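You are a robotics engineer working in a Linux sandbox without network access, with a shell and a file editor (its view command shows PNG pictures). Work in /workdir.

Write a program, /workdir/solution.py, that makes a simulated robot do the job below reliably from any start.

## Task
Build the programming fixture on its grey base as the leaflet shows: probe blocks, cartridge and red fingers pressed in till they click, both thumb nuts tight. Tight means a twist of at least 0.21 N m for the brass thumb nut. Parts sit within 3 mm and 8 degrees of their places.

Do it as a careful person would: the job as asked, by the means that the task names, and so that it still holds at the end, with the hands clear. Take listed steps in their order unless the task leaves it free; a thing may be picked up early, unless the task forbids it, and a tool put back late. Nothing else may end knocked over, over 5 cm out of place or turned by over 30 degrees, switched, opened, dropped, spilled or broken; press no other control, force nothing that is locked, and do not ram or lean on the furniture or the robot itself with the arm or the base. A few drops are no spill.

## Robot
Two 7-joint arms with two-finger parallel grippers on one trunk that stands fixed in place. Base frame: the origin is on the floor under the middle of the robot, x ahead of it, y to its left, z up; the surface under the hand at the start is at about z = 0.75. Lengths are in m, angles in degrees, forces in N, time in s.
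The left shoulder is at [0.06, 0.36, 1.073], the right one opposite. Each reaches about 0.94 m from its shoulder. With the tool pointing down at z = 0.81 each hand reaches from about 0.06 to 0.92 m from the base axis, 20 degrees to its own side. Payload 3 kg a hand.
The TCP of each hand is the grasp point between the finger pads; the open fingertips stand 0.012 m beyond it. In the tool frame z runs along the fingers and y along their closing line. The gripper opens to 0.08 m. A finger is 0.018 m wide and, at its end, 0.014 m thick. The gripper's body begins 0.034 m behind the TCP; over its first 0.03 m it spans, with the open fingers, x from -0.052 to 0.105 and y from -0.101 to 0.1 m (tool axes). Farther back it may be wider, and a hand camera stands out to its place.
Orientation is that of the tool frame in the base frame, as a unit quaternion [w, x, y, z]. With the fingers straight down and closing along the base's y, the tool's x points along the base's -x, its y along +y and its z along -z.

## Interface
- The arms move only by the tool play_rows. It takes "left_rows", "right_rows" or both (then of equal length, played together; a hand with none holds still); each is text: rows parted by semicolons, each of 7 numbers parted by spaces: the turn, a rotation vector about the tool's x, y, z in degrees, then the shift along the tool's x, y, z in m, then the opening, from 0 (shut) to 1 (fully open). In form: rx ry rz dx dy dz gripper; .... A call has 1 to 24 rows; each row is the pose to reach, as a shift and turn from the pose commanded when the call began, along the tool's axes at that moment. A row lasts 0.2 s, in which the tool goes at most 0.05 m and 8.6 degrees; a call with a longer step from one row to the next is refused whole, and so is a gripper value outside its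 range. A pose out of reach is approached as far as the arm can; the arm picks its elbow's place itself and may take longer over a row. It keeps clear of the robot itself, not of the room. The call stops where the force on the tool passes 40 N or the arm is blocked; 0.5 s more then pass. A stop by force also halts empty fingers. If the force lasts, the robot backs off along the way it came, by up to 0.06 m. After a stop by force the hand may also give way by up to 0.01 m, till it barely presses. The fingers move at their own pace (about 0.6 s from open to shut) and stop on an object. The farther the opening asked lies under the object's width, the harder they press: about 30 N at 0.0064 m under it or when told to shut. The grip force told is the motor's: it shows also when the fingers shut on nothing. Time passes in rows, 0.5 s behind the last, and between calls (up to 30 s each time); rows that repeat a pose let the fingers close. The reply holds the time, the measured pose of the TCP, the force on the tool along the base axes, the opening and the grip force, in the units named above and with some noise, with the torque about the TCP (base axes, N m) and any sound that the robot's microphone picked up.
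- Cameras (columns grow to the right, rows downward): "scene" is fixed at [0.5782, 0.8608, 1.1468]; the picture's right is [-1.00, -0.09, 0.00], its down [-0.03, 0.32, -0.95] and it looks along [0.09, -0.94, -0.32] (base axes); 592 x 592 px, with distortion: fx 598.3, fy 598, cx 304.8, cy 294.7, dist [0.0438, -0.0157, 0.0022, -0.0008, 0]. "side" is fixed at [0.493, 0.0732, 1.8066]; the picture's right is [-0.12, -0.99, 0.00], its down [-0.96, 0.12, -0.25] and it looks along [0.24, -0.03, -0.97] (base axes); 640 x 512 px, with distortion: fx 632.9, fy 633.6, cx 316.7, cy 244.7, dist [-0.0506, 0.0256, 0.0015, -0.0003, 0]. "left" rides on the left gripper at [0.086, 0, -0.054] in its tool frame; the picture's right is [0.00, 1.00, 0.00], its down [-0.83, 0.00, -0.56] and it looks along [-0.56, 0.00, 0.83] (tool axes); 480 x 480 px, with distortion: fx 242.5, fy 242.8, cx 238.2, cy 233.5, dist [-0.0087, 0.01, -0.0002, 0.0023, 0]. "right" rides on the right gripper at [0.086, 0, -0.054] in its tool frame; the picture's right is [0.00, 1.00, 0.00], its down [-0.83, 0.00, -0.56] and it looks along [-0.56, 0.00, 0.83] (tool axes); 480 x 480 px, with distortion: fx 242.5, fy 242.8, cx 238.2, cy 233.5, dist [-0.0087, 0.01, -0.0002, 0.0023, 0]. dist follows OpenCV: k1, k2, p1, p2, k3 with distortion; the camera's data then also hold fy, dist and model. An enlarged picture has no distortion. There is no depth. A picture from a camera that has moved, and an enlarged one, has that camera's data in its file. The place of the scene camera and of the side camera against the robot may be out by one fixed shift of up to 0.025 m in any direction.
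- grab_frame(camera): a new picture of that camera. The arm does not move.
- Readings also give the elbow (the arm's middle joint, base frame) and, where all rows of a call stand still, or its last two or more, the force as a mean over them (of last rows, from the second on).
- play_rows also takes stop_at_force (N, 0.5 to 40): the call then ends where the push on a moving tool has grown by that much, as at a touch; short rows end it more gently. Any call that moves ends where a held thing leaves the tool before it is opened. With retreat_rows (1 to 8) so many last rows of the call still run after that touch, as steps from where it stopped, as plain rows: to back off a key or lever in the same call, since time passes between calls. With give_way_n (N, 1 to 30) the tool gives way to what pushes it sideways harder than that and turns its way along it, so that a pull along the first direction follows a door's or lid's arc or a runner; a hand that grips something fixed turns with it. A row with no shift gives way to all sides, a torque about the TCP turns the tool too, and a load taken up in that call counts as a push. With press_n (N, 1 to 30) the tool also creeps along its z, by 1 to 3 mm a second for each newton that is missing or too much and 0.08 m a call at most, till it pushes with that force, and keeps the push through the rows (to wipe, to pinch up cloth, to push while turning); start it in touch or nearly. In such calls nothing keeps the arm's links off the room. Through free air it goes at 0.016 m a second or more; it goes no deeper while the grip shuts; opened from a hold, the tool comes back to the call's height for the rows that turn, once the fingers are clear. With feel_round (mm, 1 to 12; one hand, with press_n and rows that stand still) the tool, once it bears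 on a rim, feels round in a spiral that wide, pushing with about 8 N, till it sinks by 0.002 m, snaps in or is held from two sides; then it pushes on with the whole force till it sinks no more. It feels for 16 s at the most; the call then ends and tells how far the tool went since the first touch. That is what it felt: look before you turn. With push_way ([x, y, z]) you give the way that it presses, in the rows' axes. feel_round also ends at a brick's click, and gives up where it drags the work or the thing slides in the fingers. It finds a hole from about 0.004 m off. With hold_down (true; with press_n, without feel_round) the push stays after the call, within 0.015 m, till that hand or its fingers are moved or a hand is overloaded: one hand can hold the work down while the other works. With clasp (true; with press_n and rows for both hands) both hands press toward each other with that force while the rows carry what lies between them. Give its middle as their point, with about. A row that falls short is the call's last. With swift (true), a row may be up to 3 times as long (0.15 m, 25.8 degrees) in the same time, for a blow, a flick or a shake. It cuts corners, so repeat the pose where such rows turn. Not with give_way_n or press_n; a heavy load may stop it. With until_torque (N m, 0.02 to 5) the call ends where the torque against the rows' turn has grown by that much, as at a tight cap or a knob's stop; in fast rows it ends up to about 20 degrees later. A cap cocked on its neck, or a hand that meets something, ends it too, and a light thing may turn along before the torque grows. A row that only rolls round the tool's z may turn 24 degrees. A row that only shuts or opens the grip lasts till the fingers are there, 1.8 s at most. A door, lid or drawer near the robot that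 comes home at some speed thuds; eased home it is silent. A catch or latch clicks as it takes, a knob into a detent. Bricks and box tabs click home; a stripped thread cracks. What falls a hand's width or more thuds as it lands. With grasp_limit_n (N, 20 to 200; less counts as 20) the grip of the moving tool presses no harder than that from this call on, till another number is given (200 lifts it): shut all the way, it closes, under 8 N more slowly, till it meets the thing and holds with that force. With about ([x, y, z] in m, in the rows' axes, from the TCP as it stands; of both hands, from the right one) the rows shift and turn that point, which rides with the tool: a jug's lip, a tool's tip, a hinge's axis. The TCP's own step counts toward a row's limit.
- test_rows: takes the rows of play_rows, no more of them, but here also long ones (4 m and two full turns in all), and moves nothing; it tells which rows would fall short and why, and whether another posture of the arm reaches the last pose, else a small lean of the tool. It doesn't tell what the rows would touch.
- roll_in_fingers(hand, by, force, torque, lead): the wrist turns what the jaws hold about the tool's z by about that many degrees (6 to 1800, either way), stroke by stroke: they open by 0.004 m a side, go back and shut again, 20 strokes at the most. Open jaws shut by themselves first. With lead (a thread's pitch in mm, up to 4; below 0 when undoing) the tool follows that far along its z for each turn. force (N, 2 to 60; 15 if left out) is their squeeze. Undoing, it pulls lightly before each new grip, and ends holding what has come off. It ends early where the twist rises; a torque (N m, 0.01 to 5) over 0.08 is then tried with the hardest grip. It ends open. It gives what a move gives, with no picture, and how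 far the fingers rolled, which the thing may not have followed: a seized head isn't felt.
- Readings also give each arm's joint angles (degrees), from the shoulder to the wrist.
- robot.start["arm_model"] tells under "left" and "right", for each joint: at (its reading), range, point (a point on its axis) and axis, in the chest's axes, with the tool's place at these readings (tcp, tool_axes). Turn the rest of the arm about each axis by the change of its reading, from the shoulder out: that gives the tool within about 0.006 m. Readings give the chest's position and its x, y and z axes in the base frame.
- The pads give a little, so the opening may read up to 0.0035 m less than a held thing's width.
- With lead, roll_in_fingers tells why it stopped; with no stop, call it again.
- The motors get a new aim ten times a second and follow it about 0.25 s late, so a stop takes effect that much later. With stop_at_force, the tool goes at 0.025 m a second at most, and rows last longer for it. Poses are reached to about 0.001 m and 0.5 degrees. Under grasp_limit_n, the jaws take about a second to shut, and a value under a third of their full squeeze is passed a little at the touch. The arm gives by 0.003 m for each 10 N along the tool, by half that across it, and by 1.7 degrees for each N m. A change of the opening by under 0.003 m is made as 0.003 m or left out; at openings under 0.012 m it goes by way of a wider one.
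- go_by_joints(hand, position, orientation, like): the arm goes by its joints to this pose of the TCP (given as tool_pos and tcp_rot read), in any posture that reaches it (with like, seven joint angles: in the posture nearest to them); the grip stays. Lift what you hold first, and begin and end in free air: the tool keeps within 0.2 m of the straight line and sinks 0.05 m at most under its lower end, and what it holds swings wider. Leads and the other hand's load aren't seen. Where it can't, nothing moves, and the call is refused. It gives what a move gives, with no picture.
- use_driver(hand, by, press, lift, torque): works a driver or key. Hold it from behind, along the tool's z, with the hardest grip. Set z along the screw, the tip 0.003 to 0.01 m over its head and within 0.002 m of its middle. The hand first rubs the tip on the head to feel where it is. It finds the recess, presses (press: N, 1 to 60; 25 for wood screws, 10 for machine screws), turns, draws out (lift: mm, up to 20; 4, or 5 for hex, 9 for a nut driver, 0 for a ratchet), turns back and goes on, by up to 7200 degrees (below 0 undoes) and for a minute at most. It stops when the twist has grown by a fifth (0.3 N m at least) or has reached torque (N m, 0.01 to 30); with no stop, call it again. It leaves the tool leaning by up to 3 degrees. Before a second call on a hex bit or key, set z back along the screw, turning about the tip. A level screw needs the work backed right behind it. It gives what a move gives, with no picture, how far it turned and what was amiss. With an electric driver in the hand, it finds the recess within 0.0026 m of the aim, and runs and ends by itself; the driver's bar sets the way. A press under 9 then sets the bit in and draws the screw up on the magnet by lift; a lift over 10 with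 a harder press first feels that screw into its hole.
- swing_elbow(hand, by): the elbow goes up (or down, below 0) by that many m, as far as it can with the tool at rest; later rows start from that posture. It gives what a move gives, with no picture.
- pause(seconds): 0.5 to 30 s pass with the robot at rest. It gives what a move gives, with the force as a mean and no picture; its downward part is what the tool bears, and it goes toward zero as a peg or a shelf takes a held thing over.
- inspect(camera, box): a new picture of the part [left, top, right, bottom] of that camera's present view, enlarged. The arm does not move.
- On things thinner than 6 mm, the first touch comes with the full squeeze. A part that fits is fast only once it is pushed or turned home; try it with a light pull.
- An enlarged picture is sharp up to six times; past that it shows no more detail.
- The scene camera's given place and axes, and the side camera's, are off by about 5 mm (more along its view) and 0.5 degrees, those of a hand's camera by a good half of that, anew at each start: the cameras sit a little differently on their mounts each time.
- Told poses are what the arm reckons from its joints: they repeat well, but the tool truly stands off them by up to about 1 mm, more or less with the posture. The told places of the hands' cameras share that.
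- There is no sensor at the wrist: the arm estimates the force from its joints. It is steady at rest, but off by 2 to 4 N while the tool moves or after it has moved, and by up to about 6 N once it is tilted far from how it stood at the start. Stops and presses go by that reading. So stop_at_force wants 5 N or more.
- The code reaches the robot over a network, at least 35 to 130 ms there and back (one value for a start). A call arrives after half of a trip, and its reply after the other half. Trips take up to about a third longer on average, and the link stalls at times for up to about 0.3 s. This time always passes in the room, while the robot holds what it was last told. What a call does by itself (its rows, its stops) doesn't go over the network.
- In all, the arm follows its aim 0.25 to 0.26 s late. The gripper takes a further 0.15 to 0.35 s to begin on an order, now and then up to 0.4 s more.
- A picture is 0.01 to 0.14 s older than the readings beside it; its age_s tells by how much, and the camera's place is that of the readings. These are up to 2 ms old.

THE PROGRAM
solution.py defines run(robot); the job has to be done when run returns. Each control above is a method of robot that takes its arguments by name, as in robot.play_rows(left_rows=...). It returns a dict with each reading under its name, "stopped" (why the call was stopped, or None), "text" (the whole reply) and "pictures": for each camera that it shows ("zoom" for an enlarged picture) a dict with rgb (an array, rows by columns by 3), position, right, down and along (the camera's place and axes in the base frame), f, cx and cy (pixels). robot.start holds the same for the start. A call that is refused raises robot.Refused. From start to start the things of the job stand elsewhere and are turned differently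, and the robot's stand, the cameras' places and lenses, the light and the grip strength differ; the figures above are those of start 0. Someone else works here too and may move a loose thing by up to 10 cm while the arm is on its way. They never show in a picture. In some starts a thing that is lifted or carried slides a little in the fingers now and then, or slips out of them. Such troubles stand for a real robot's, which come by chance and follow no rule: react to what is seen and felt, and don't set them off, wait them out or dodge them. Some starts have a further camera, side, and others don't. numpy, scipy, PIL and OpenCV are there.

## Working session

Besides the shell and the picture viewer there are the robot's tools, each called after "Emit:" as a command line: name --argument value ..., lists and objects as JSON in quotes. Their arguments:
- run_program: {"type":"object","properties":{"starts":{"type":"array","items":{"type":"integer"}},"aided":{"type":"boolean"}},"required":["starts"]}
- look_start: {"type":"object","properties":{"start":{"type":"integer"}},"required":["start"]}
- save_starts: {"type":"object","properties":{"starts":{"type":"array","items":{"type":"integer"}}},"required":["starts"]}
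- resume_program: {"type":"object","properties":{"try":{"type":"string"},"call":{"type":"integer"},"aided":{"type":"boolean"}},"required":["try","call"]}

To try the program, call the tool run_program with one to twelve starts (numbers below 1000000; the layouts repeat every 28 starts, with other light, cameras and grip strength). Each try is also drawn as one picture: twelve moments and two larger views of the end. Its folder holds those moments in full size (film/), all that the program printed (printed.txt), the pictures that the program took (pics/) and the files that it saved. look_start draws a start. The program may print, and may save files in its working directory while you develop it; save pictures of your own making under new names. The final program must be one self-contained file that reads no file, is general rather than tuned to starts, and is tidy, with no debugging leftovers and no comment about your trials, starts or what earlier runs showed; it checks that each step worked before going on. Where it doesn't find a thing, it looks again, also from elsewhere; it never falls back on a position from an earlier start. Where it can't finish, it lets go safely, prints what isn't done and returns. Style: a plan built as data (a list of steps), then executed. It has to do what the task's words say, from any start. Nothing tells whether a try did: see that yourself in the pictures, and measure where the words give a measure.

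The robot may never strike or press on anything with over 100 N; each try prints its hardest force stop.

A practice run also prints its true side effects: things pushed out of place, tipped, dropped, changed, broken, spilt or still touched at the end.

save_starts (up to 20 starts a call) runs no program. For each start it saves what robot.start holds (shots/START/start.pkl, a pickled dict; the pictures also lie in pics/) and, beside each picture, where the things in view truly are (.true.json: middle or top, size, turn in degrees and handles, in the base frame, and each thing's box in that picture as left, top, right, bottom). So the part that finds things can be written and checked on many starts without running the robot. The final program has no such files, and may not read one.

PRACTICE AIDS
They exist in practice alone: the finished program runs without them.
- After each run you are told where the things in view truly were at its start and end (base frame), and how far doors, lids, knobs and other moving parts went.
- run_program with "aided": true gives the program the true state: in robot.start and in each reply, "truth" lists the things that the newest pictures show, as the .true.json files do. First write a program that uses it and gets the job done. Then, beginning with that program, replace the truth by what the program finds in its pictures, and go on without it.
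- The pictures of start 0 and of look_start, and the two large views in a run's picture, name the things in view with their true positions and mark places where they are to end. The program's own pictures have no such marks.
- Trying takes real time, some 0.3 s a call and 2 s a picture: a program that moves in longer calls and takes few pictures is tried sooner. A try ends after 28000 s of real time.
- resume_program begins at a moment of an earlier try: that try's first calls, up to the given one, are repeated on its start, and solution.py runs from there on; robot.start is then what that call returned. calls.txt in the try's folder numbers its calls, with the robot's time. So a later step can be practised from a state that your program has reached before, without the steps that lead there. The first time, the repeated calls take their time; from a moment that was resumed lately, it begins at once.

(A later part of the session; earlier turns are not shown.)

View /workdir/dev/m.png

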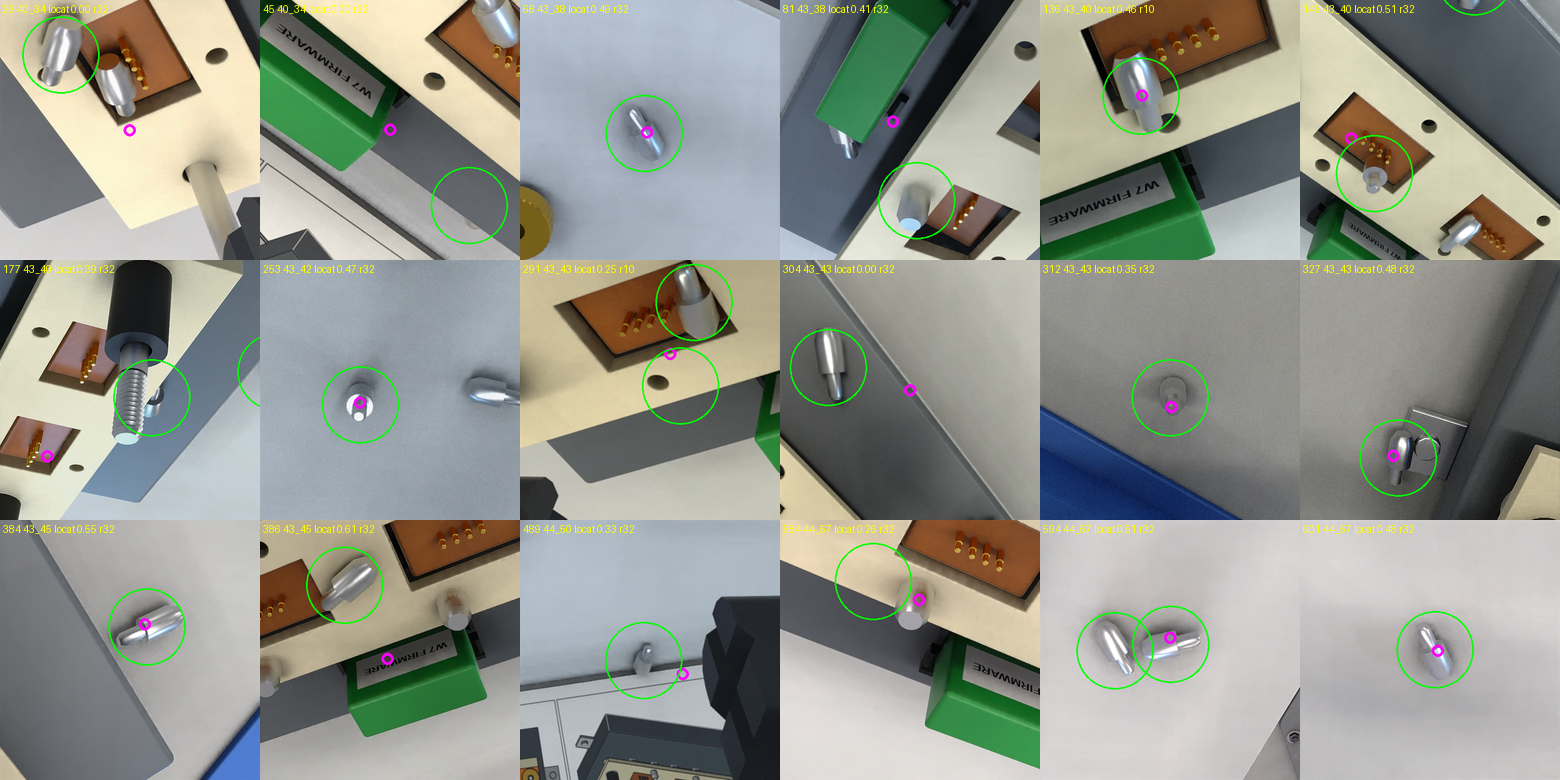

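```bash
cd /workdir; wc -l src/*; cat src/e_scene.py
```

```text
  168 src/a_geometry.py
  129 src/b_parts.py
  190 src/c_view.py
  166 src/d_arm.py
  284 src/e_scene.py
  147 src/f_grips.py
  500 src/g_job.py
 1584 total
# ---------------------------------------------------------------- what stands where

WORK_AREA = np.array([(0.46, -0.62), (0.98, 0.62)])
LEAFLET_X = 0.88    # what seems to lie on the table beyond this is printed on the leaflet
ON_PLANE = (0.01, 0.01, 10, 10, 10, 0.01)
NEAR_PLANE = (0.05, 0.05, 10, 5, 5, 1)
ANYHOW = (12, 12, 12, 10, 10, 10)
PATCHES = sorted((np.array((x, y, 0)) * 0.05 for x in range(-3, 4) for y in range(-3, 4)), key=norm)[:29]


def in_work_area(points):
    return ((points[..., :2] > WORK_AREA[0]) & (points[..., :2] < WORK_AREA[1])).all(axis=-1)


def colour_mask(rgb, white, colour):
    hsv = cv2.cvtColor((rgb / white).astype(np.float32), cv2.COLOR_RGB2HSV)
    hsv[..., 0] = wrap(hsv[..., 0] - 120) + 120
    low, high = np.transpose(colour)
    return ((hsv >= low) & (hsv <= high)).all(axis=-1)


def silhouette(view, thing):
    mask = np.zeros(view.rgb.shape[:2], np.uint8)
    for solid in thing.kind.shape.solids:
        pixels = view.project(apply(thing.frame, solid.corners)).round().astype(np.int32)
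        cv2.fillConvexPoly(mask, cv2.convexHull(pixels), 1)
    return mask > 0


def right_way_up(kind, frame, views):
    """Of a pose and its upturned twin, the one in which the thing's marks show."""
    return max((frame, frame @ turned_about(kind.shape.middle, turn(x=180))), key=lambda twin: 40 * twin[2, 2] + sum(
        view.detail(kind.shape, twin, line) for view in views for line in kind.marks))


def contact_pixels(view, height):
    """The 24 gold contacts in the order of CONTACTS, or None unless all of them show."""
    gold = ndimage.gaussian_filter(view.rgb[..., 0] - view.rgb[..., 2], 0.6)
    gold -= np.median(gold)
    labels, count = ndimage.label(gold > np.maximum(35, 0.55 * ndimage.maximum_filter(gold, 9)))
    areas = np.bincount(labels.ravel())
    kept = [label for label in range(1, count + 1) if 8 < areas[label] < 500]
    if len(kept) < 24:
        return None
    pixels = np.array(ndimage.center_of_mass(gold.clip(min=0), ndimage.maximum_filter(labels, 3), kept))[:, ::-1]
    points = view.on_plane(pixels, height * UP)
    linked = np.linalg.matrix_power(norm(points[:, None] - points) < 5.5 * MM, 16)
    strips = [np.flatnonzero(row) for row in np.unique(linked, axis=0) if row.sum() == 8]
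    if len(strips) != 3:
        return None
    strips.sort(key=lambda strip: norm(np.ptp(points[strip], axis=0)))
    along = points @ np.cross(points[strips[2]].mean(axis=0) - points[np.ravel(strips)].mean(axis=0), UP)
    order = [group[np.argsort(along[group])] for group in (np.ravel(strips[:2]), strips[2])]
    return pixels[np.concatenate(order)]


@dataclass
class Sighting:
    """A view of the base's contacts, with the arm's readings."""
    view: View
    pixels: np.ndarray
    told: np.ndarray
    joints: np.ndarray

    def misses(self, tool, mount, base):
        local = apply(inverse(tool @ mount) @ base, CONTACTS)
        return (self.view.centre + self.view.focal * local[:, :2] / local[:, 2:] - self.pixels).ravel()

    def weights(self, base):
        """Weighs the misses, allowing for the pixels' noise and for the slight play of the whole hand."""
        plays = [pose(play[:3], turn(*play[3:])) for play in np.eye(7, 6, -1) * np.repeat([0.12 * MM, 0.02], 3)]
        misses = np.array([self.misses(self.told @ play, TOLD_MOUNT, base) for play in plays])
        slopes = misses[1:] - misses[0]
        return np.linalg.inv(np.linalg.cholesky(slopes.T @ slopes + 0.01 * np.eye(self.pixels.size)))


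def solve_arm(arm, sightings, table):
    """The camera's true mount, the joints' errors and the base's pose; None if the sightings disagree."""
    seen = sightings[0].view.on_plane(sightings[0].pixels, (table + CONTACTS[0, 2]) * UP)
    guess = pose((*seen[:16, :2].mean(axis=0), table), turn(z=np.degrees(np.arctan2(*(seen[15] - seen[0])[1::-1]))))
    weighed = [(sighting, sighting.weights(guess)) for sighting in sightings]
    spread = np.repeat([4 * MM, 0.3, 0.25, 50 * MM, 10], [3, 3, 7, 3, 1])

    def unpack(values):
        shift, swing, errors, place, (yaw,) = np.split(values * spread, [3, 6, 13, 16])
        return TOLD_MOUNT @ pose(shift, turn(*swing)), errors, guess @ pose(place, turn(z=yaw))

    def misses(values):
        mount, errors, base = unpack(values)
        return np.array([weights @ sighting.misses(arm.corrected(sighting.told, sighting.joints, errors), mount, base)
                         for sighting, weights in weighed])

    while len(weighed) >= 8:
        values = least_squares(lambda values: np.r_[values, misses(values).ravel()], np.zeros(17), max_nfev=6).x
        scatter = misses(values).std(axis=1)
        if scatter.max() < min(2.2 * np.median(scatter), 6):
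            return unpack(values)
        del weighed[scatter.argmax()]
    return None


class Scene:
    """The things found so far."""

    def __init__(self):
        self.table = 0.75
        self.things = []
        self.last_seen = None    # where a thing was before it went missing
        self.bumps = []          # where the fingers have met something unseen

    def all(self, kind):
        return [thing for thing in self.things if thing.kind is kind]

    def missing(self, kinds=KINDS):
        return [kind for kind in kinds if len(self.all(kind)) < kind.count]

    def forget(self, thing):
        self.last_seen = np.array((*thing.middle[:2], self.table + 0.03))
        self.things = [other for other in self.things if other is not thing]

    def cloud(self, without=None):
        clouds = [apply(thing.frame, thing.kind.shape.cloud) for thing in self.things if thing is not without]
        return np.vstack([np.zeros((0, 3)), *clouds, *self.bumps])

    def look_at(self, arm, thing, margin, points=None):
        """An enlarged view of a thing that knows what else is in the way."""
        view = arm.look_at(apply(thing.frame, thing.kind.shape.corners) if points is None else points, margin)
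        if arm.load:
            arm.load.frame = arm.tool @ arm.held
        view.blockers += [(other.frame, other.kind.shape.bulk, (0.5 if other is arm.load else -0.7) * MM)
                          for other in self.things if other is not thing
                          and norm(other.middle - thing.middle) < 0.06 + other.kind.shape.size.max() / 2
                          + thing.kind.shape.size.max() / 2]
        return view

    def floor_under(self, kind, point):
        """The height at which a thing of this kind would stand at a point."""
        floors = [self.table]
        for thing in self.things:
            if kind.widths and not thing.kind.small and thing.covers(point):
                top = thing.kind.shape.solids[0].corners[:, 2].max()
                floors.append(thing.frame[2, 3] + (RAIL_HEIGHT if thing.kind is TRAY and not kind.small else top))
        return max(floors)

    def white(self, view):
        """The table's colour in a wide view."""
        pixels = np.mgrid[0:view.size[0]:8, 0:int(0.6 * view.size[1]):8].reshape(2, -1).T
        pixels = pixels[in_work_area(view.on_plane(pixels.astype(float), self.table * UP))]
        colours = view.rgb[pixels[:, 1], pixels[:, 0]]
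        return np.median(colours[colours.min(axis=1) >= np.median(colours.min(axis=1))], axis=0)

    def spots(self, view, white, kind):
        """Places in a wide view where a thing of this kind may be, the likeliest first."""
        if kind.colour:
            mask = colour_mask(view.rgb, white, kind.colour)
            if not kind.widths:
                mask = ndimage.binary_fill_holes(ndimage.binary_opening(mask, iterations=kind is BASE and 3 or 1))
        else:
            blue = colour_mask(view.rgb, white, BLUE)
            mask = ndimage.binary_closing(blue, iterations=10) & ~blue
        for thing in self.things:
            if thing.kind.widths or not kind.widths:
                mask &= ~ndimage.binary_dilation(silhouette(view, thing), iterations=2)
        groups = ndimage.binary_closing(mask, iterations=25) | mask if kind is TRAY else mask
        labels, count = ndimage.label(groups)
        found = []
        for label in np.flatnonzero(np.bincount(labels.ravel())[1:] >= 8) + 1:
            pixels = np.argwhere(labels == label)[:, ::-1].astype(float)
            lift = kind.shape.solids[0].corners[:, 2].mean() - kind.shank * MM
            point = view.on_plane(pixels.mean(axis=0), (self.table + 0.03 + lift) * UP)[0]
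            floor = self.floor_under(kind, point)
            point = view.on_plane(pixels, (floor + lift) * UP)
            point = np.r_[cv2.minAreaRect(point[:, :2].astype(np.float32))[0], point[0, 2]]
            corners = point + kind.shape.solids[0].corners - kind.shape.solids[0].corners.mean(axis=0)
            ratio = len(pixels) / max(cv2.contourArea(cv2.convexHull(view.project(corners).astype(np.float32))), 1)
            if 0.25 < ratio < 2.6 and view.shows(point[None])[0]:
                found.append((abs(np.log(ratio)), point - lift * UP))
        return [point for _, point in sorted(found, key=lambda entry: entry[0])][:kind.count + 3]

    def candidates(self, view, white, kind):
        """Where to look for a thing more closely: each a point on the floor and a radius round it."""
        if kind is PIN:
            holes = [(rack, (x, 0, 30)) for rack in self.all(RACK) for x in RACK_HOLES]
            holes += [(plate, (*hole, 6)) for plate in self.all(PLATE) if plate.step for hole in PIN_HOLES]
            points = [apply(holder.frame, MM * np.array(hole)) for holder, hole in holes]
        else:
            points = self.spots(view, white, kind)
        if self.last_seen is not None and not kind.small:
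            points = [view.on_plane(view.project(point), (self.table + height) * UP)[0]
                      for point in points[:2] for height in (0.008, 0.035, 0.062, 0.09)]
        places = [(point, 0.008 + kind.shape.size.max() / 10) for point in points]
        if self.last_seen is not None and kind in (PIN, WHITE_SLEEVE, BLACK_SLEEVE):
            places += [(np.array((*point[:2], self.floor_under(kind, point))), 0.032)
                       for point in self.last_seen + PATCHES]
        return [(point, radius) for point, radius in places if view.shows(point[None] + 5 * MM * UP)[0]]

    def possible(self, thing):
        """Whether a thing may be where it seems: in the work area, and neither in print nor inside another."""
        point = thing.middle
        if thing.kind.widths:
            printed = not thing.doubt and point[0] > LEAFLET_X and self.floor_under(thing.kind, point) == self.table
            inside = any(solid.distance(apply(inverse(other.frame), point)) < -1.5 * MM for other in self.things
                         if other.kind.small or other.kind is BASE for solid in other.kind.shape.solids)
            if printed or inside or point[2] < self.table:
                return False
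        return in_work_area(point)

    def identify(self, arm, thing, point, radius):
        """Fits a thing to an enlarged view of a place, and returns the share of its edges that agree."""
        kind, shape = thing.kind, thing.kind.shape
        view = self.look_at(arm, thing, 1.25 * radius)
        yaws = np.arange(0, max(kind.period, 1), 6 if kind.small else 2) - kind.period / 2 - 90
        if self.last_seen is None:
            guess = match(view, shape, [pose(thing.frame[:3, 3], turn(z=yaw)) for yaw in yaws], radius)
            thing.frame, share = fit([view], shape, guess, ON_PLANE, reaches=(9, 6, 4, 3))
            return share
        floors = {point[2]} | {self.floor_under(kind, point + offset * radius / 0.06) for offset in PATCHES[:9]}
        thing.doubt, best = view, 0.0
        for floor in {round(floor / 0.01): floor for floor in floors}.values() if kind.small else [point[2]]:
            spot = view.on_plane(view.project(point), floor * UP)[0]
            options = [([kind.resting(axes, spot) for axes in kind.tumbles()], 0.05)]
            if not kind.shank or any(other.covers(spot) for other in self.things if other.kind in (RACK, PLATE, BAR)):
                options.append(([pose(spot - kind.shank * MM * UP, turn(z=yaw)) for yaw in yaws], 0.0))
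            for guesses, handicap in options:
                guess = match(view.unblocked(), shape, guesses, radius)
                frame, share = fit([view], shape, guess, ANYHOW if handicap else ON_PLANE, reaches=(14, 9, 6, 4, 3))
                share = share * view.exposure(shape, frame) - handicap
                if share > best and self.possible(Thing(kind, frame, doubt=view)):
                    thing.frame, best = frame, share
        return best

    def survey(self, arm, kinds=KINDS):
        """Looks for the things that are still missing, from where the arm is. Returns the doubtful ones."""
        wide = arm.look()
        white, doubtful = self.white(wide), []
        for kind in self.missing(kinds):
            for point, radius in self.candidates(wide, white, kind):
                thing = Thing(kind, pose(point - kind.shank * MM * UP, turn(z=-90)))
                if not self.missing([kind]) or radius < 0.03 and not self.possible(thing):
                    continue
                share = self.identify(arm, thing, point, radius)
                if share > 0.55 and self.possible(thing):
                    if not thing.doubt:
                        self.things.append(thing)
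                        continue
                    doubtful.append((share, thing))
                    if sum(share > 0.85 for share, _ in doubtful) >= kind.count - len(self.all(kind)):
                        break
        return [thing for _, thing in sorted(doubtful, key=lambda entry: -entry[0])][:5]

    def verify(self, arm, thing):
        """Adds a doubtful thing if a view from elsewhere bears it out."""
        shape, first = thing.kind.shape, thing.middle
        sight = first - thing.doubt.camera[:3, 3]
        guesses = [pose(sight * depth * MM / norm(sight)) @ thing.frame for depth in range(-36, 37, 4)]
        view = self.look_at(arm, thing, 3 * MM, [apply(guess, shape.corners) for guess in guesses[::18]])
        guess = match(view, shape, guesses, 3 * MM)
        second = apply(guess, shape.middle)
        guess = pose(triangulate([thing.doubt, view], [first, second]) - second) @ guess
        thing.frame, share = fit([thing.doubt, view], shape, guess, ANYHOW, reaches=(14, 9, 6, 4, 3))
        views = [thing.doubt, self.look_at(arm, thing, 9 * MM)]
        frame, share = fit(views, shape, thing.frame, ANYHOW)
        thing.frame = right_way_up(thing.kind, frame, views) if thing.kind.marks else frame
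        if tilt_of(thing.frame) < (4 if thing.kind.small else 0.7):
            thing.frame = pose(thing.frame[:3, 3], turn(z=yaw_of(thing.frame)))
        if share > 0.62 and self.possible(thing):
            self.things.append(thing)

    def measure(self, arm, thing, radius, earlier=()):
        """Measures a thing anew from close by. Returns the views used, or None if it isn't there."""
        view = self.look_at(arm, thing, radius + 2 * MM)
        shape = thing.kind.shape
        frame, share = fit([view], shape, match(view, shape, [thing.frame], radius), ON_PLANE)
        views = [view]
        if earlier:
            middle = apply(frame, shape.middle)
            crossing = triangulate([earlier[-1], view], [thing.middle, middle])
            both, agreement = fit([*earlier, view], shape, pose(crossing - middle) @ frame, NEAR_PLANE)
            if agreement > max(share - 0.15, 0.6):
                frame, share, views = both, agreement, [*earlier, view]
        if share < 0.45:
            return None
        thing.frame = frame
        return views
```

```bash
cd /workdir; cat src/a_geometry.py src/b_parts.py src/c_view.py
```

```text
"""Builds the programming fixture shown on the leaflet, with two arms and their hand cameras.

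The gold contacts on the base locate it and calibrate both cameras. Each part is then found by
its colour, measured by fitting its outline, taken with a grip that is within reach and clear
of its neighbours, measured again in the fingers, put home and checked. Lengths are in m,
angles in degrees, and poses are 4 x 4 matrices in the robot's base frame.
"""
import copy
import functools
import itertools
import re
from dataclasses import dataclass

import cv2
import numpy as np
from scipy import ndimage
from scipy.optimize import least_squares
from scipy.spatial import ConvexHull
from scipy.spatial.transform import Rotation

MM = 0.001
UP = np.array([0.0, 0.0, 1.0])


class Trouble(Exception):
    """A step did not go as it should."""
    cost = 2


class DeadEnd(Trouble):
    """Trouble that another attempt is unlikely to cure."""
    cost = 7


# ---------------------------------------------------------------- geometry

def pose(position=(0, 0, 0), axes=None):
    result = np.eye(4)
    result[:3, 3] = position
    if axes is not None:
        result[:3, :3] = axes
    return result


def turn(x=0.0, y=0.0, z=0.0):
    return Rotation.from_rotvec([x, y, z], degrees=True).as_matrix()


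def rotvec(axes):
    return Rotation.from_matrix(axes).as_rotvec(degrees=True)


def inverse(frame):
    return pose(-frame[:3, :3].T @ frame[:3, 3], frame[:3, :3].T)


def apply(frame, points):
    return np.asarray(points) @ frame[:3, :3].T + frame[:3, 3]


def turned_about(point, axes):
    return pose(point - axes @ point, axes)


def raised(frame, height):
    return pose(height * UP) @ frame


def yaw_of(frame):
    return np.degrees(np.arctan2(-frame[0, 1], frame[1, 1]))


def tilt_of(frame):
    return np.degrees(np.arccos(np.clip(frame[2, 2], -1, 1)))


def wrap(angle, period=360.0):
    return (angle + period / 2) % period - period / 2


def norm(vectors):
    return np.linalg.norm(vectors, axis=-1)


def tool_axes(yaw, lean=0.0):
    """Fingers down and the camera facing along yaw; a lean swings the fingertips that way too."""
    return turn(z=yaw) @ turn(y=180 - lean)


def subdivide(starts, ends, counts):
    """Points spread evenly over line segments, and the segment that each lies on."""
    index = np.repeat(np.arange(len(counts)), counts)
    share = (np.arange(len(index)) - (np.cumsum(counts) - counts)[index] + 0.5) / counts[index]
    return starts[index] + share[:, None] * (ends - starts)[index], index


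class Solid:
    """A convex body, given by its corners in mm."""

    def __init__(self, corners):
        self.corners = np.array(corners, float) * MM
        self.planes = np.unique(ConvexHull(self.corners).equations.round(6), axis=0)

    def distance(self, points):
        return (points @ self.planes[:, :3].T + self.planes[:, 3]).max(axis=-1)

    def hides(self, eye, points, grow):
        """Which points the body, grown by a margin, covers for an eye."""
        height = self.planes[:, :3] @ eye + self.planes[:, 3] - grow
        rate = (points - eye) @ self.planes[:, :3].T + 1e-12
        crossing = -height / rate
        enters = np.where(rate < 0, crossing, 0).max(axis=1).clip(min=0)
        leaves = np.where(rate > 0, crossing, 1).min(axis=1).clip(max=1)
        return enters < leaves

    def contour(self, eye):
        """The corners, in order, that bound the body as an eye sees it."""
        normal = self.planes[(self.planes @ (*eye, 1)).argmax(), :3]
        rays = self.corners - eye
        flat = np.delete(rays / (rays @ normal).clip(max=-1e-6)[:, None], abs(normal).argmax(), axis=1)
        return self.corners[cv2.convexHull(np.ascontiguousarray(flat, np.float32), returnPoints=False)[:, 0]]

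    def surface(self, spacing):
        """A cloud of points on the body's surface."""
        low, high = self.corners.min(axis=0), self.corners.max(axis=0)
        ticks = [np.linspace(a, b, int((b - a) / spacing) + 2) for a, b in zip(low, high)]
        grid = np.stack(np.meshgrid(*ticks), axis=-1).reshape(-1, 3)
        heights = grid @ self.planes[:, :3].T + self.planes[:, 3]
        depth = heights.max(axis=1)
        points = grid - depth[:, None] * self.planes[heights.argmax(axis=1), :3]
        return points[(abs(depth) < spacing / 2) & (self.distance(points) < 0.3 * MM)]


def ring(radius, z, x=0.0, y=0.0):
    angles = np.linspace(0, 2 * np.pi, 36, endpoint=False)
    return np.c_[x + radius * np.cos(angles), y + radius * np.sin(angles), np.full(36, z)]


def oblong(length, width, z, x=0.0, y=0.0):
    return np.array([(x + a * length / 2, y + b * width / 2, z)
                     for a, b in ((-1, -1), (1, -1), (1, 1), (-1, 1))])


def box(xs, ys, zs, rounding=0.0):
    corners = np.array(list(itertools.product(xs, ys, zs)), float)
    inward = np.sign(corners.mean(axis=0) - corners) * rounding
    ways = [np.array(way) / norm(way) for way in itertools.product((0, 1), repeat=3) if any(way)]
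    return Solid(np.unique(np.vstack([corners + inward * (1 - way) for way in ways]), axis=0))


def lathe(*profile, x=0.0, y=0.0):
    return Solid(np.vstack([ring(radius, z, x, y) for radius, z in profile]))


class Shape:
    """Convex solids, the outlines (in mm) on their flat faces, and trimmings that are only in the way."""

    def __init__(self, solids, outlines=(), trimmings=()):
        self.solids, self.bulk = solids, [*solids, *trimmings]
        self.outlines = [np.array(outline, float) * MM for outline in outlines]
        self.corners = np.vstack([solid.corners for solid in solids])
        low, high = self.corners.min(axis=0), self.corners.max(axis=0)
        self.middle, self.size = (low + high) / 2, high - low
        self.facings = [np.sign(outline[0] - self.middle) * (np.ptp(outline, axis=0) == 0) for outline in self.outlines]
        self.cloud = np.vstack([solid.surface(np.clip(np.ptp(solid.corners[:, 0]) / 8, 3 * MM, 7 * MM))
                                for solid in self.bulk])


# ---------------------------------------------------------------- the parts and the plan

@dataclass(eq=False)
class Kind:
    """A kind of thing. Its frame lies under its middle, with x along its length. Sizes in mm."""
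    name: str
    shape: Shape
    colour: tuple = None     # ranges of hue, saturation and brightness against the table's
    count: int = 1
    period: float = 0        # the turn after which it looks the same; 0 for round things
    widths: tuple = ()       # between the fingers: across it and, if that is possible, along it
    offsets: tuple = (0,)    # where along it the fingers may take it
    fingertips: float = 0    # how high on it the fingertips stay
    shank: float = 0         # how much of it hangs in a hole
    tilts: tuple = (15, 30, 45, 60, 75, 90)    # at which it may lie after a fall
    marks: tuple = ()        # lines that cross fine detail (probes, print) only if it is the right way up

    @property
    def small(self):
        return self.shape.size.max() < 0.1

    def resting(self, axes, point):
        """Its pose when it is turned to these axes and lies on a point."""
        return pose(point - (*(axes @ self.shape.middle)[:2], (self.shape.corners @ axes[2]).min()), axes)

    def tumbles(self):
        """The ways in which it may have come to lie after a fall."""
        return [turn(z=yaw) @ turn(*tilt * axis) for yaw in range(0, 360, 10 if self.small else 3)
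                for tilt in self.tilts for axis in np.eye(2)[not self.period:]]


def sleeve_shape(height):
    return Shape([lathe((9, 0), (9, height))], [ring(9, height), ring(4.5, height)])


POSTS = (-82, 82)
STATIONS = (-32, 32)
PIN_HOLES = ((-23, 20), (41, 20), (-41, -20), (23, -20))
RAIL_HEIGHT = 16 * MM
RACK_HOLES = (-100, -60, -20, 20, 60, 100)
STRIPS = ((-32, 0, 3.154), (32, 0, 3.154), (0, 48, 3.839))
CONTACTS = MM * np.array([(x + (k - 3.5) * pitch, y, 30.4) for x, y, pitch in STRIPS for k in range(8)])
BLUE = ((200, 235), (0.4, 1), (0.35, 2))

BASE = Kind("grey base", Shape(
    [box((-105, 105), (-70, 70), (0, 30), 2)]
    + [lathe((4, 30), (4, 97), (3, 98.3), x=x) for x in POSTS],
    [ring(3, 98.3, x) for x in POSTS],
    [box((x - 22, x + 22), (-15, 15), (30, 35)) for x in STATIONS] + [box((-26, 26), (36, 60), (30, 35))]),
    ((-60, 300), (0, 0.3), (0.05, 0.7)), period=180)
TRAY = Kind("blue tray", Shape([box((-110, 110), (-142, 142), (0, 4))]), BLUE, period=180)
RACK = Kind("blue rack", Shape(
    [box((-122, 122), (-22, 22), (3, 30)), box((-122, 122), (-35, 35), (0, 3))], [oblong(244, 44, 30)]),
    BLUE, period=180)
BLOCK = Kind("probe block", Shape([box((-18, 18), (-11, 11), (0, 16), 1.4)], [], [box((-6, 6), (-1, 1), (16, 24))]),
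             ((15, 33), (0.4, 1), (0.25, 1.4)), 2, 180, (22, 36), fingertips=7, marks=[((-7, 0, 21), (7, 0, 21))])
CARTRIDGE = Kind("cartridge", Shape(
    [box((-22, 22), (-8, 8), (0, 30), 1.4)], [oblong(35.4, 15.1, y, y=15)[:, [0, 2, 1]] for y in (-8.1, 8.1)]),
    ((100, 155), (0.25, 1), (0.2, 2)), 1, 180, (16, 44), fingertips=17,
    marks=[((8.3 * side, -8.1 * side, 12), (8.3 * side, -8.1 * side, 18)) for side in (-1, 1)])
WHITE_SLEEVE = Kind("white sleeve", sleeve_shape(14), None, 2, 0, (18,), fingertips=3.5)
BLACK_SLEEVE = Kind("black sleeve", sleeve_shape(24), ((-60, 300), (0, 1), (0, 0.33)), 2, 0, (18,), fingertips=11)
PLATE = Kind("nest plate", Shape(
    [box((-96, 96), (-28, 28), (0.55, 5.85), 0.1)],
    [ring(4.75, 5.85, x) for x in POSTS] + [oblong(38.2, 24.2, 5.85, x) for x in STATIONS]
    + [ring(2.76, 5.85, x, y) for x, y in PIN_HOLES]),
    ((25, 75), (0.1, 0.35), (0.85, 2)), 1, 180, (56,), (-42, -38, 0, 38, 42), fingertips=-5,
    tilts=(5, 12, 20, 30))
BAR = Kind("pressure bar", Shape(
    [box((-96, 96), (-15, 15), (0, 8))],
    [oblong(192, 30, 8)] + [ring(4.7, 8, x) for x in POSTS] + [ring(4.27, 8, x) for x in STATIONS]),
    ((18, 38), (0.5, 1), (0.5, 2)), 1, 180, (30,), (-30, -15, 0, 15, 30), fingertips=-4, tilts=(5, 12, 20, 30))
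PIN = Kind("locating pin", Shape(
    [lathe((4.5, 8), (4.5, 16.3), (3, 20)), lathe((1.7, 0), (2.5, 1), (2.5, 8))], [ring(3, 20)]),
    None, 4, 0, (9,), fingertips=10.3, shank=8, tilts=(93,))
NUT = Kind("thumb nut", Shape(
    [lathe((13.5, 5), (13.5, 15)), lathe((7, 0), (7, 5))], [ring(13.5, 15), ring(4.3, 15)]),
    ((35, 58), (0.3, 1), (0.25, 2)), 2, 0, (28,), fingertips=3.5, tilts=tuple(range(15, 181, 15)))
FINGER = Kind("red finger", Shape(
    [lathe((7.1, 25), (8, 25.9), (8, 36.1), (7.1, 37)), lathe((1.5, 0), (4, 6), (4, 25))]),
    ((-20, 12), (0.45, 1), (0.25, 2)), 2, 0, (16,), fingertips=26.5, shank=25, tilts=(78, 90, 180))
KINDS = (BASE, RACK, TRAY, PLATE, BAR, BLOCK, CARTRIDGE, NUT, FINGER, BLACK_SLEEVE, WHITE_SLEEVE, PIN)


@dataclass(eq=False)
class Step:
    """One part to fit. Sizes in mm."""
    kind: Kind
    onto: Kind
    place: tuple     # in the frame of what it goes onto
    rims: tuple      # the heights over its place at which it passes an edge that may catch it
    finish: str      # press, slide (down a post), seat, ease or screw

    @property
    def end(self):
        """The height to which the part is lowered. A sleeve is let go before the post meets the palm."""
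        slide = max(self.rims[0] - self.kind.fingertips - 37, 2)
        return {"press": 0.7, "seat": 0, "ease": 6.3, "screw": 7, "slide": slide}[self.finish]


PLAN = (
    [Step(BLOCK, BASE, (x, 0, 30), (6,), "press") for x in STATIONS]
    + [Step(CARTRIDGE, BASE, (0, 48, 30), (6,), "press")]
    + [Step(WHITE_SLEEVE, BASE, (x, 0, 30), (68.3, 51), "slide") for x in POSTS]
    + [Step(PLATE, BASE, (0, 0, 44), (54.3, 37, 2), "seat")]
    + [Step(PIN, PLATE, (x, y, -2), (8,), "ease") for x, y in PIN_HOLES]
    + [Step(BLACK_SLEEVE, BASE, (x, 0, 50), (48.3, 31), "slide") for x in POSTS]
    + [Step(BAR, BASE, (0, 0, 74), (24.3, 7), "seat")]
    + [Step(NUT, BASE, (x, 0, 82), (16.3,), "screw") for x in POSTS]
    + [Step(FINGER, BAR, (x, 0, -17), (25,), "press") for x in STATIONS]
)


@dataclass(eq=False)
class Thing:
    kind: Kind
    frame: np.ndarray
    step: Step = None    # the step that fitted it
    doubt: object = None    # the one view that has shown it so far, if it lies in an unusual way

    @property
    def middle(self):
        return apply(self.frame, self.kind.shape.middle)

    def covers(self, point):
        """Whether a point lies over or under the thing's main body."""
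        return (abs(apply(inverse(self.frame), point)) < self.kind.shape.solids[0].corners.max(axis=0))[:2].all()


# ---------------------------------------------------------------- pictures

class View:
    """A hand camera's picture, with the camera's pose and the bodies that may hide things in it."""

    def __init__(self, picture, camera, blockers=()):
        self.rgb = np.asarray(picture["rgb"], np.float32)
        self.camera, self.blockers = camera, list(blockers)
        self.focal = np.array([picture["f"], picture.get("fy", picture["f"])])
        self.centre = np.array([picture["cx"], picture["cy"]])
        self.distortion = np.array(picture.get("dist", np.zeros(5)), float)
        self.size = np.array(self.rgb.shape[1::-1])
        self.tones = cv2.GaussianBlur(np.sqrt(self.rgb + 12) * 16, (0, 0), 1.0)

    def project(self, points):
        local = apply(inverse(self.camera), points)
        x, y = np.moveaxis(local[..., :2] / local[..., 2:].clip(min=0.005), -1, 0).clip(-3, 3)
        k1, k2, p1, p2, k3 = self.distortion
        r2 = x * x + y * y
        gain = 1 + r2 * (k1 + r2 * (k2 + r2 * k3))
        return self.centre + self.focal * np.stack([x * gain + 2 * p1 * x * y + p2 * (r2 + 2 * x * x),
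                                                    y * gain + 2 * p2 * x * y + p1 * (r2 + 2 * y * y)], -1)

    def rays(self, pixels):
        flat = cv2.undistortPoints(((np.reshape(pixels, (-1, 1, 2)) - self.centre) / self.focal),
                                   np.eye(3), self.distortion)[:, 0]
        return np.c_[flat, np.ones(len(flat))] @ self.camera[:3, :3].T

    def on_plane(self, pixels, point, normal=UP):
        rays, eye = self.rays(pixels), self.camera[:3, 3]
        return eye + rays * ((point - eye) @ normal / (rays @ normal))[:, None]

    def scale(self, point):
        """Pixels for each metre at a point."""
        return self.focal[0] / max(apply(inverse(self.camera), point)[2], 0.02)

    def shows(self, points):
        pixels = self.project(points)
        shown = ((pixels > 4) & (pixels < self.size - 5)).all(axis=1)
        for frame, solids, grow in self.blockers:
            back = inverse(frame)
            eye, local = apply(back, self.camera[:3, 3]), apply(back, points)
            nearer = local + (eye - local) * (5 * MM / norm(eye - local))[:, None]
            for solid in solids:
                shown &= ~solid.hides(eye, local, grow) & ~solid.hides(eye, nearer, 0.8 * MM)
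        return shown

    def outline(self, shape, frame):
        """Points (in the shape's frame) on the edges that it turns to the camera, and their normals in the picture."""
        eye = apply(inverse(frame), self.camera[:3, 3])
        loops = [(outline, None) for outline, facing in zip(shape.outlines, shape.facings)
                 if (eye - outline[0]) @ facing > 0.1 * norm(eye - outline[0])]
        loops += [(solid.contour(eye), solid) for solid in shape.solids]
        found = []
        for starts, owner in loops:
            ends = np.roll(starts, -1, axis=0)
            lengths = norm(self.project(apply(frame, ends)) - self.project(apply(frame, starts)))
            points, index = subdivide(starts, ends, np.diff(np.round(np.cumsum(np.r_[0, lengths]) / 4)).astype(int))
            normals = (np.cross(starts - eye, ends - eye) @ frame[:3, :3].T @ self.camera[:3, :2])[index]
            normals /= norm(normals)[:, None]
            seen = np.ones(len(points), bool)
            for solid in shape.solids:
                if solid is not owner:
                    seen &= ~solid.hides(eye, points, -0.05 * MM)
            found.append(np.c_[points, normals][seen])
        return np.hsplit(np.vstack(found), [3])

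    def edges(self, shape, frame):
        """The part of a shape's outline that shows."""
        points, normals = self.outline(shape, frame)
        shown = self.shows(apply(frame, points))
        return points[shown], normals[shown]

    def exposure(self, shape, frame):
        """How far, from 0 to 1, enough of a shape shows to know it by."""
        points, _ = self.outline(shape, frame)
        return min(self.shows(apply(frame, points)).sum() / max(0.6 * len(points), 1), 1.0)

    def unblocked(self):
        view = copy.copy(self)
        view.blockers = []
        return view

    def nearest_edges(self, pixels, normals, reach):
        """How far along each normal the picture has an edge; NaN where it has none."""
        offsets = np.arange(-reach - 2, reach + 3)
        line = pixels[:, None] + offsets[None, :, None] * normals[:, None]
        sideways = (normals[:, ::-1] * [1, -1])[:, None]
        profile = sum(sample(self.tones, line + shift * sideways) for shift in (-1.5, 0, 1.5)) / 3
        slope = norm(profile[:, 2:] - profile[:, :-2]) / 2
        before, here, after = slope[:, :-2], slope[:, 1:-1], slope[:, 2:]
        peaks = (here >= before) & (here > after) & (here > 1.6)
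        merit = peaks * np.sqrt(here.clip(max=25)) * np.exp(-(offsets[2:-2] / reach) ** 2)
        best = np.arange(len(pixels)), merit.argmax(axis=1)
        bend = (2 * here - before - after)[best].clip(min=1e-6)
        return np.where(peaks.any(axis=1), best[1] - reach + (after - before)[best] / (2 * bend), np.nan)

    def detail(self, shape, frame, line):
        """How much more than on a plain surface the picture changes along a line on a shape."""
        points, eye = np.linspace(*line, 40) * MM, apply(inverse(frame), self.camera[:3, 3])
        seen = self.shows(apply(frame, points)) & ~shape.solids[0].hides(eye, points, 0)
        tones = sample(self.tones, self.project(apply(frame, points))[None])[0]
        return (norm(np.diff(tones, axis=0)).clip(max=25) - 2.5)[seen[1:] & seen[:-1]].sum()

    def grain(self, blur):
        """The direction of the edges at half size, as the cosine and sine of twice their angle."""
        small = cv2.pyrDown(self.tones)
        gx, gy = cv2.Sobel(small, -1, 1, 0) / 8, cv2.Sobel(small, -1, 0, 1) / 8
        xx, yy, xy = (gx * gx).sum(-1), (gy * gy).sum(-1), (gx * gy).sum(-1)
        return cv2.GaussianBlur(np.dstack([xx - yy, 2 * xy]) / (xx + yy + 25)[..., None], (0, 0), blur)


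def sample(image, pixels):
    pixels = np.asarray(pixels, np.float32)
    return cv2.remap(image, pixels[..., 0], pixels[..., 1], cv2.INTER_LINEAR, borderMode=cv2.BORDER_REPLICATE)


def apart(shape, frame, other):
    """How far a shape's corners in one pose are, at most, from those in another."""
    return norm(apply(frame, shape.corners) - apply(other, shape.corners)).max()


def triangulate(views, points):
    """The place nearest to the lines of sight through the points, drawn a little toward the points."""
    rays = [point - view.camera[:3, 3] for view, point in zip(views, points)]
    pulls = [1.002 * np.eye(3) - np.outer(ray, ray) / (ray @ ray) for ray in rays]
    return np.linalg.solve(sum(pulls), sum(pull @ point for pull, point in zip(pulls, points)))


def match(view, shape, guesses, radius, normal=UP):
    """The guess that matches the picture best once it is slid, within a radius, over a plane."""
    reach = int(np.clip(radius * view.scale(apply(guesses[0], shape.middle)) / 2, 2, 110))
    grain = np.pad(view.grain(0.8), ((reach, reach), (reach, reach), (0, 0)))
    best, best_score = guesses[0], -1.0
    for guess in guesses:
        points, normals = view.edges(shape, guess)
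        if len(points) < 12:
            continue
        every = len(points) // 150 + 1
        cells = np.round(view.project(apply(guess, points[::every])) / 2).astype(int)
        scores = np.zeros((2 * reach + 1, 2 * reach + 1), np.float32)
        for (u, v), (a, b) in zip(cells, normals[::every].astype(np.float32)):
            window = grain[v:v + 2 * reach + 1, u:u + 2 * reach + 1]
            scores += window[..., 0] * (a * a - b * b) + window[..., 1] * (2 * a * b)
        if scores.max() / len(cells) > best_score:
            best_score = scores.max() / len(cells)
            shift = 2 * (np.array(np.unravel_index(scores.argmax(), scores.shape))[::-1] - reach)
            anchor = apply(guess, points.mean(axis=0))
            best = pose(view.on_plane(view.project(anchor) + shift, anchor, normal)[0] - anchor) @ guess
    return best


def fit(views, shape, guess, freedom, prior=None, pivot=None, reaches=(9, 6, 4, 3, 3)):
    """Fits a shape's edges to pictures. Returns its pose and the share of its edges that agree.

    The freedom tells how far (three turns in degrees, three shifts in mm) the pose may be from
    the prior one, about and along the axes of the pivot.
    """
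    prior = guess if prior is None else prior
    pivot = pose(apply(prior, shape.middle)) if pivot is None else pivot
    rest = inverse(pivot) @ prior

    def posed(change):
        return pivot @ pose(change[3:] * MM, turn(*change[:3])) @ rest

    start = inverse(pivot) @ guess @ inverse(rest)
    change, share = np.r_[rotvec(start[:3, :3]), start[:3, 3] / MM], 0.0
    stiffness = np.diag(1 / np.square(freedom))
    tolerance = np.clip(0.2 * MM * views[-1].scale(pivot[:3, 3]), 1.5, 2.2)
    for reach in reaches:
        frames = [posed(change + 0.01 * axis) for axis in np.eye(7, 6, -1)]
        slopes, gaps = [np.zeros((0, 6))], [np.zeros(0)]
        for view in views:
            points, normals = view.edges(shape, frames[0])
            if len(points):
                pixels = view.project(np.array([apply(frame, points) for frame in frames]))
                slopes.append(((pixels[1:] - pixels[0]) * normals).sum(axis=2).T / 0.01)
                gaps.append(view.nearest_edges(pixels[0], normals, reach))
        slopes, gaps = np.vstack(slopes), np.concatenate(gaps)
        seen = np.isfinite(gaps)
        if seen.sum() < 12:
            return posed(change), 0.0
        slopes, gaps, step = slopes[seen], gaps[seen], np.zeros(6)
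        for _ in range(6):
            weighted = slopes.T / (1 + ((gaps - slopes @ step) / (reach / 4)) ** 2) ** 2 / 4
            step = np.linalg.solve(weighted @ slopes + stiffness, weighted @ gaps - stiffness @ change)
        change, share = change + step, (abs(gaps - slopes @ step) < tolerance).sum() / len(seen)
    return posed(change), share
```

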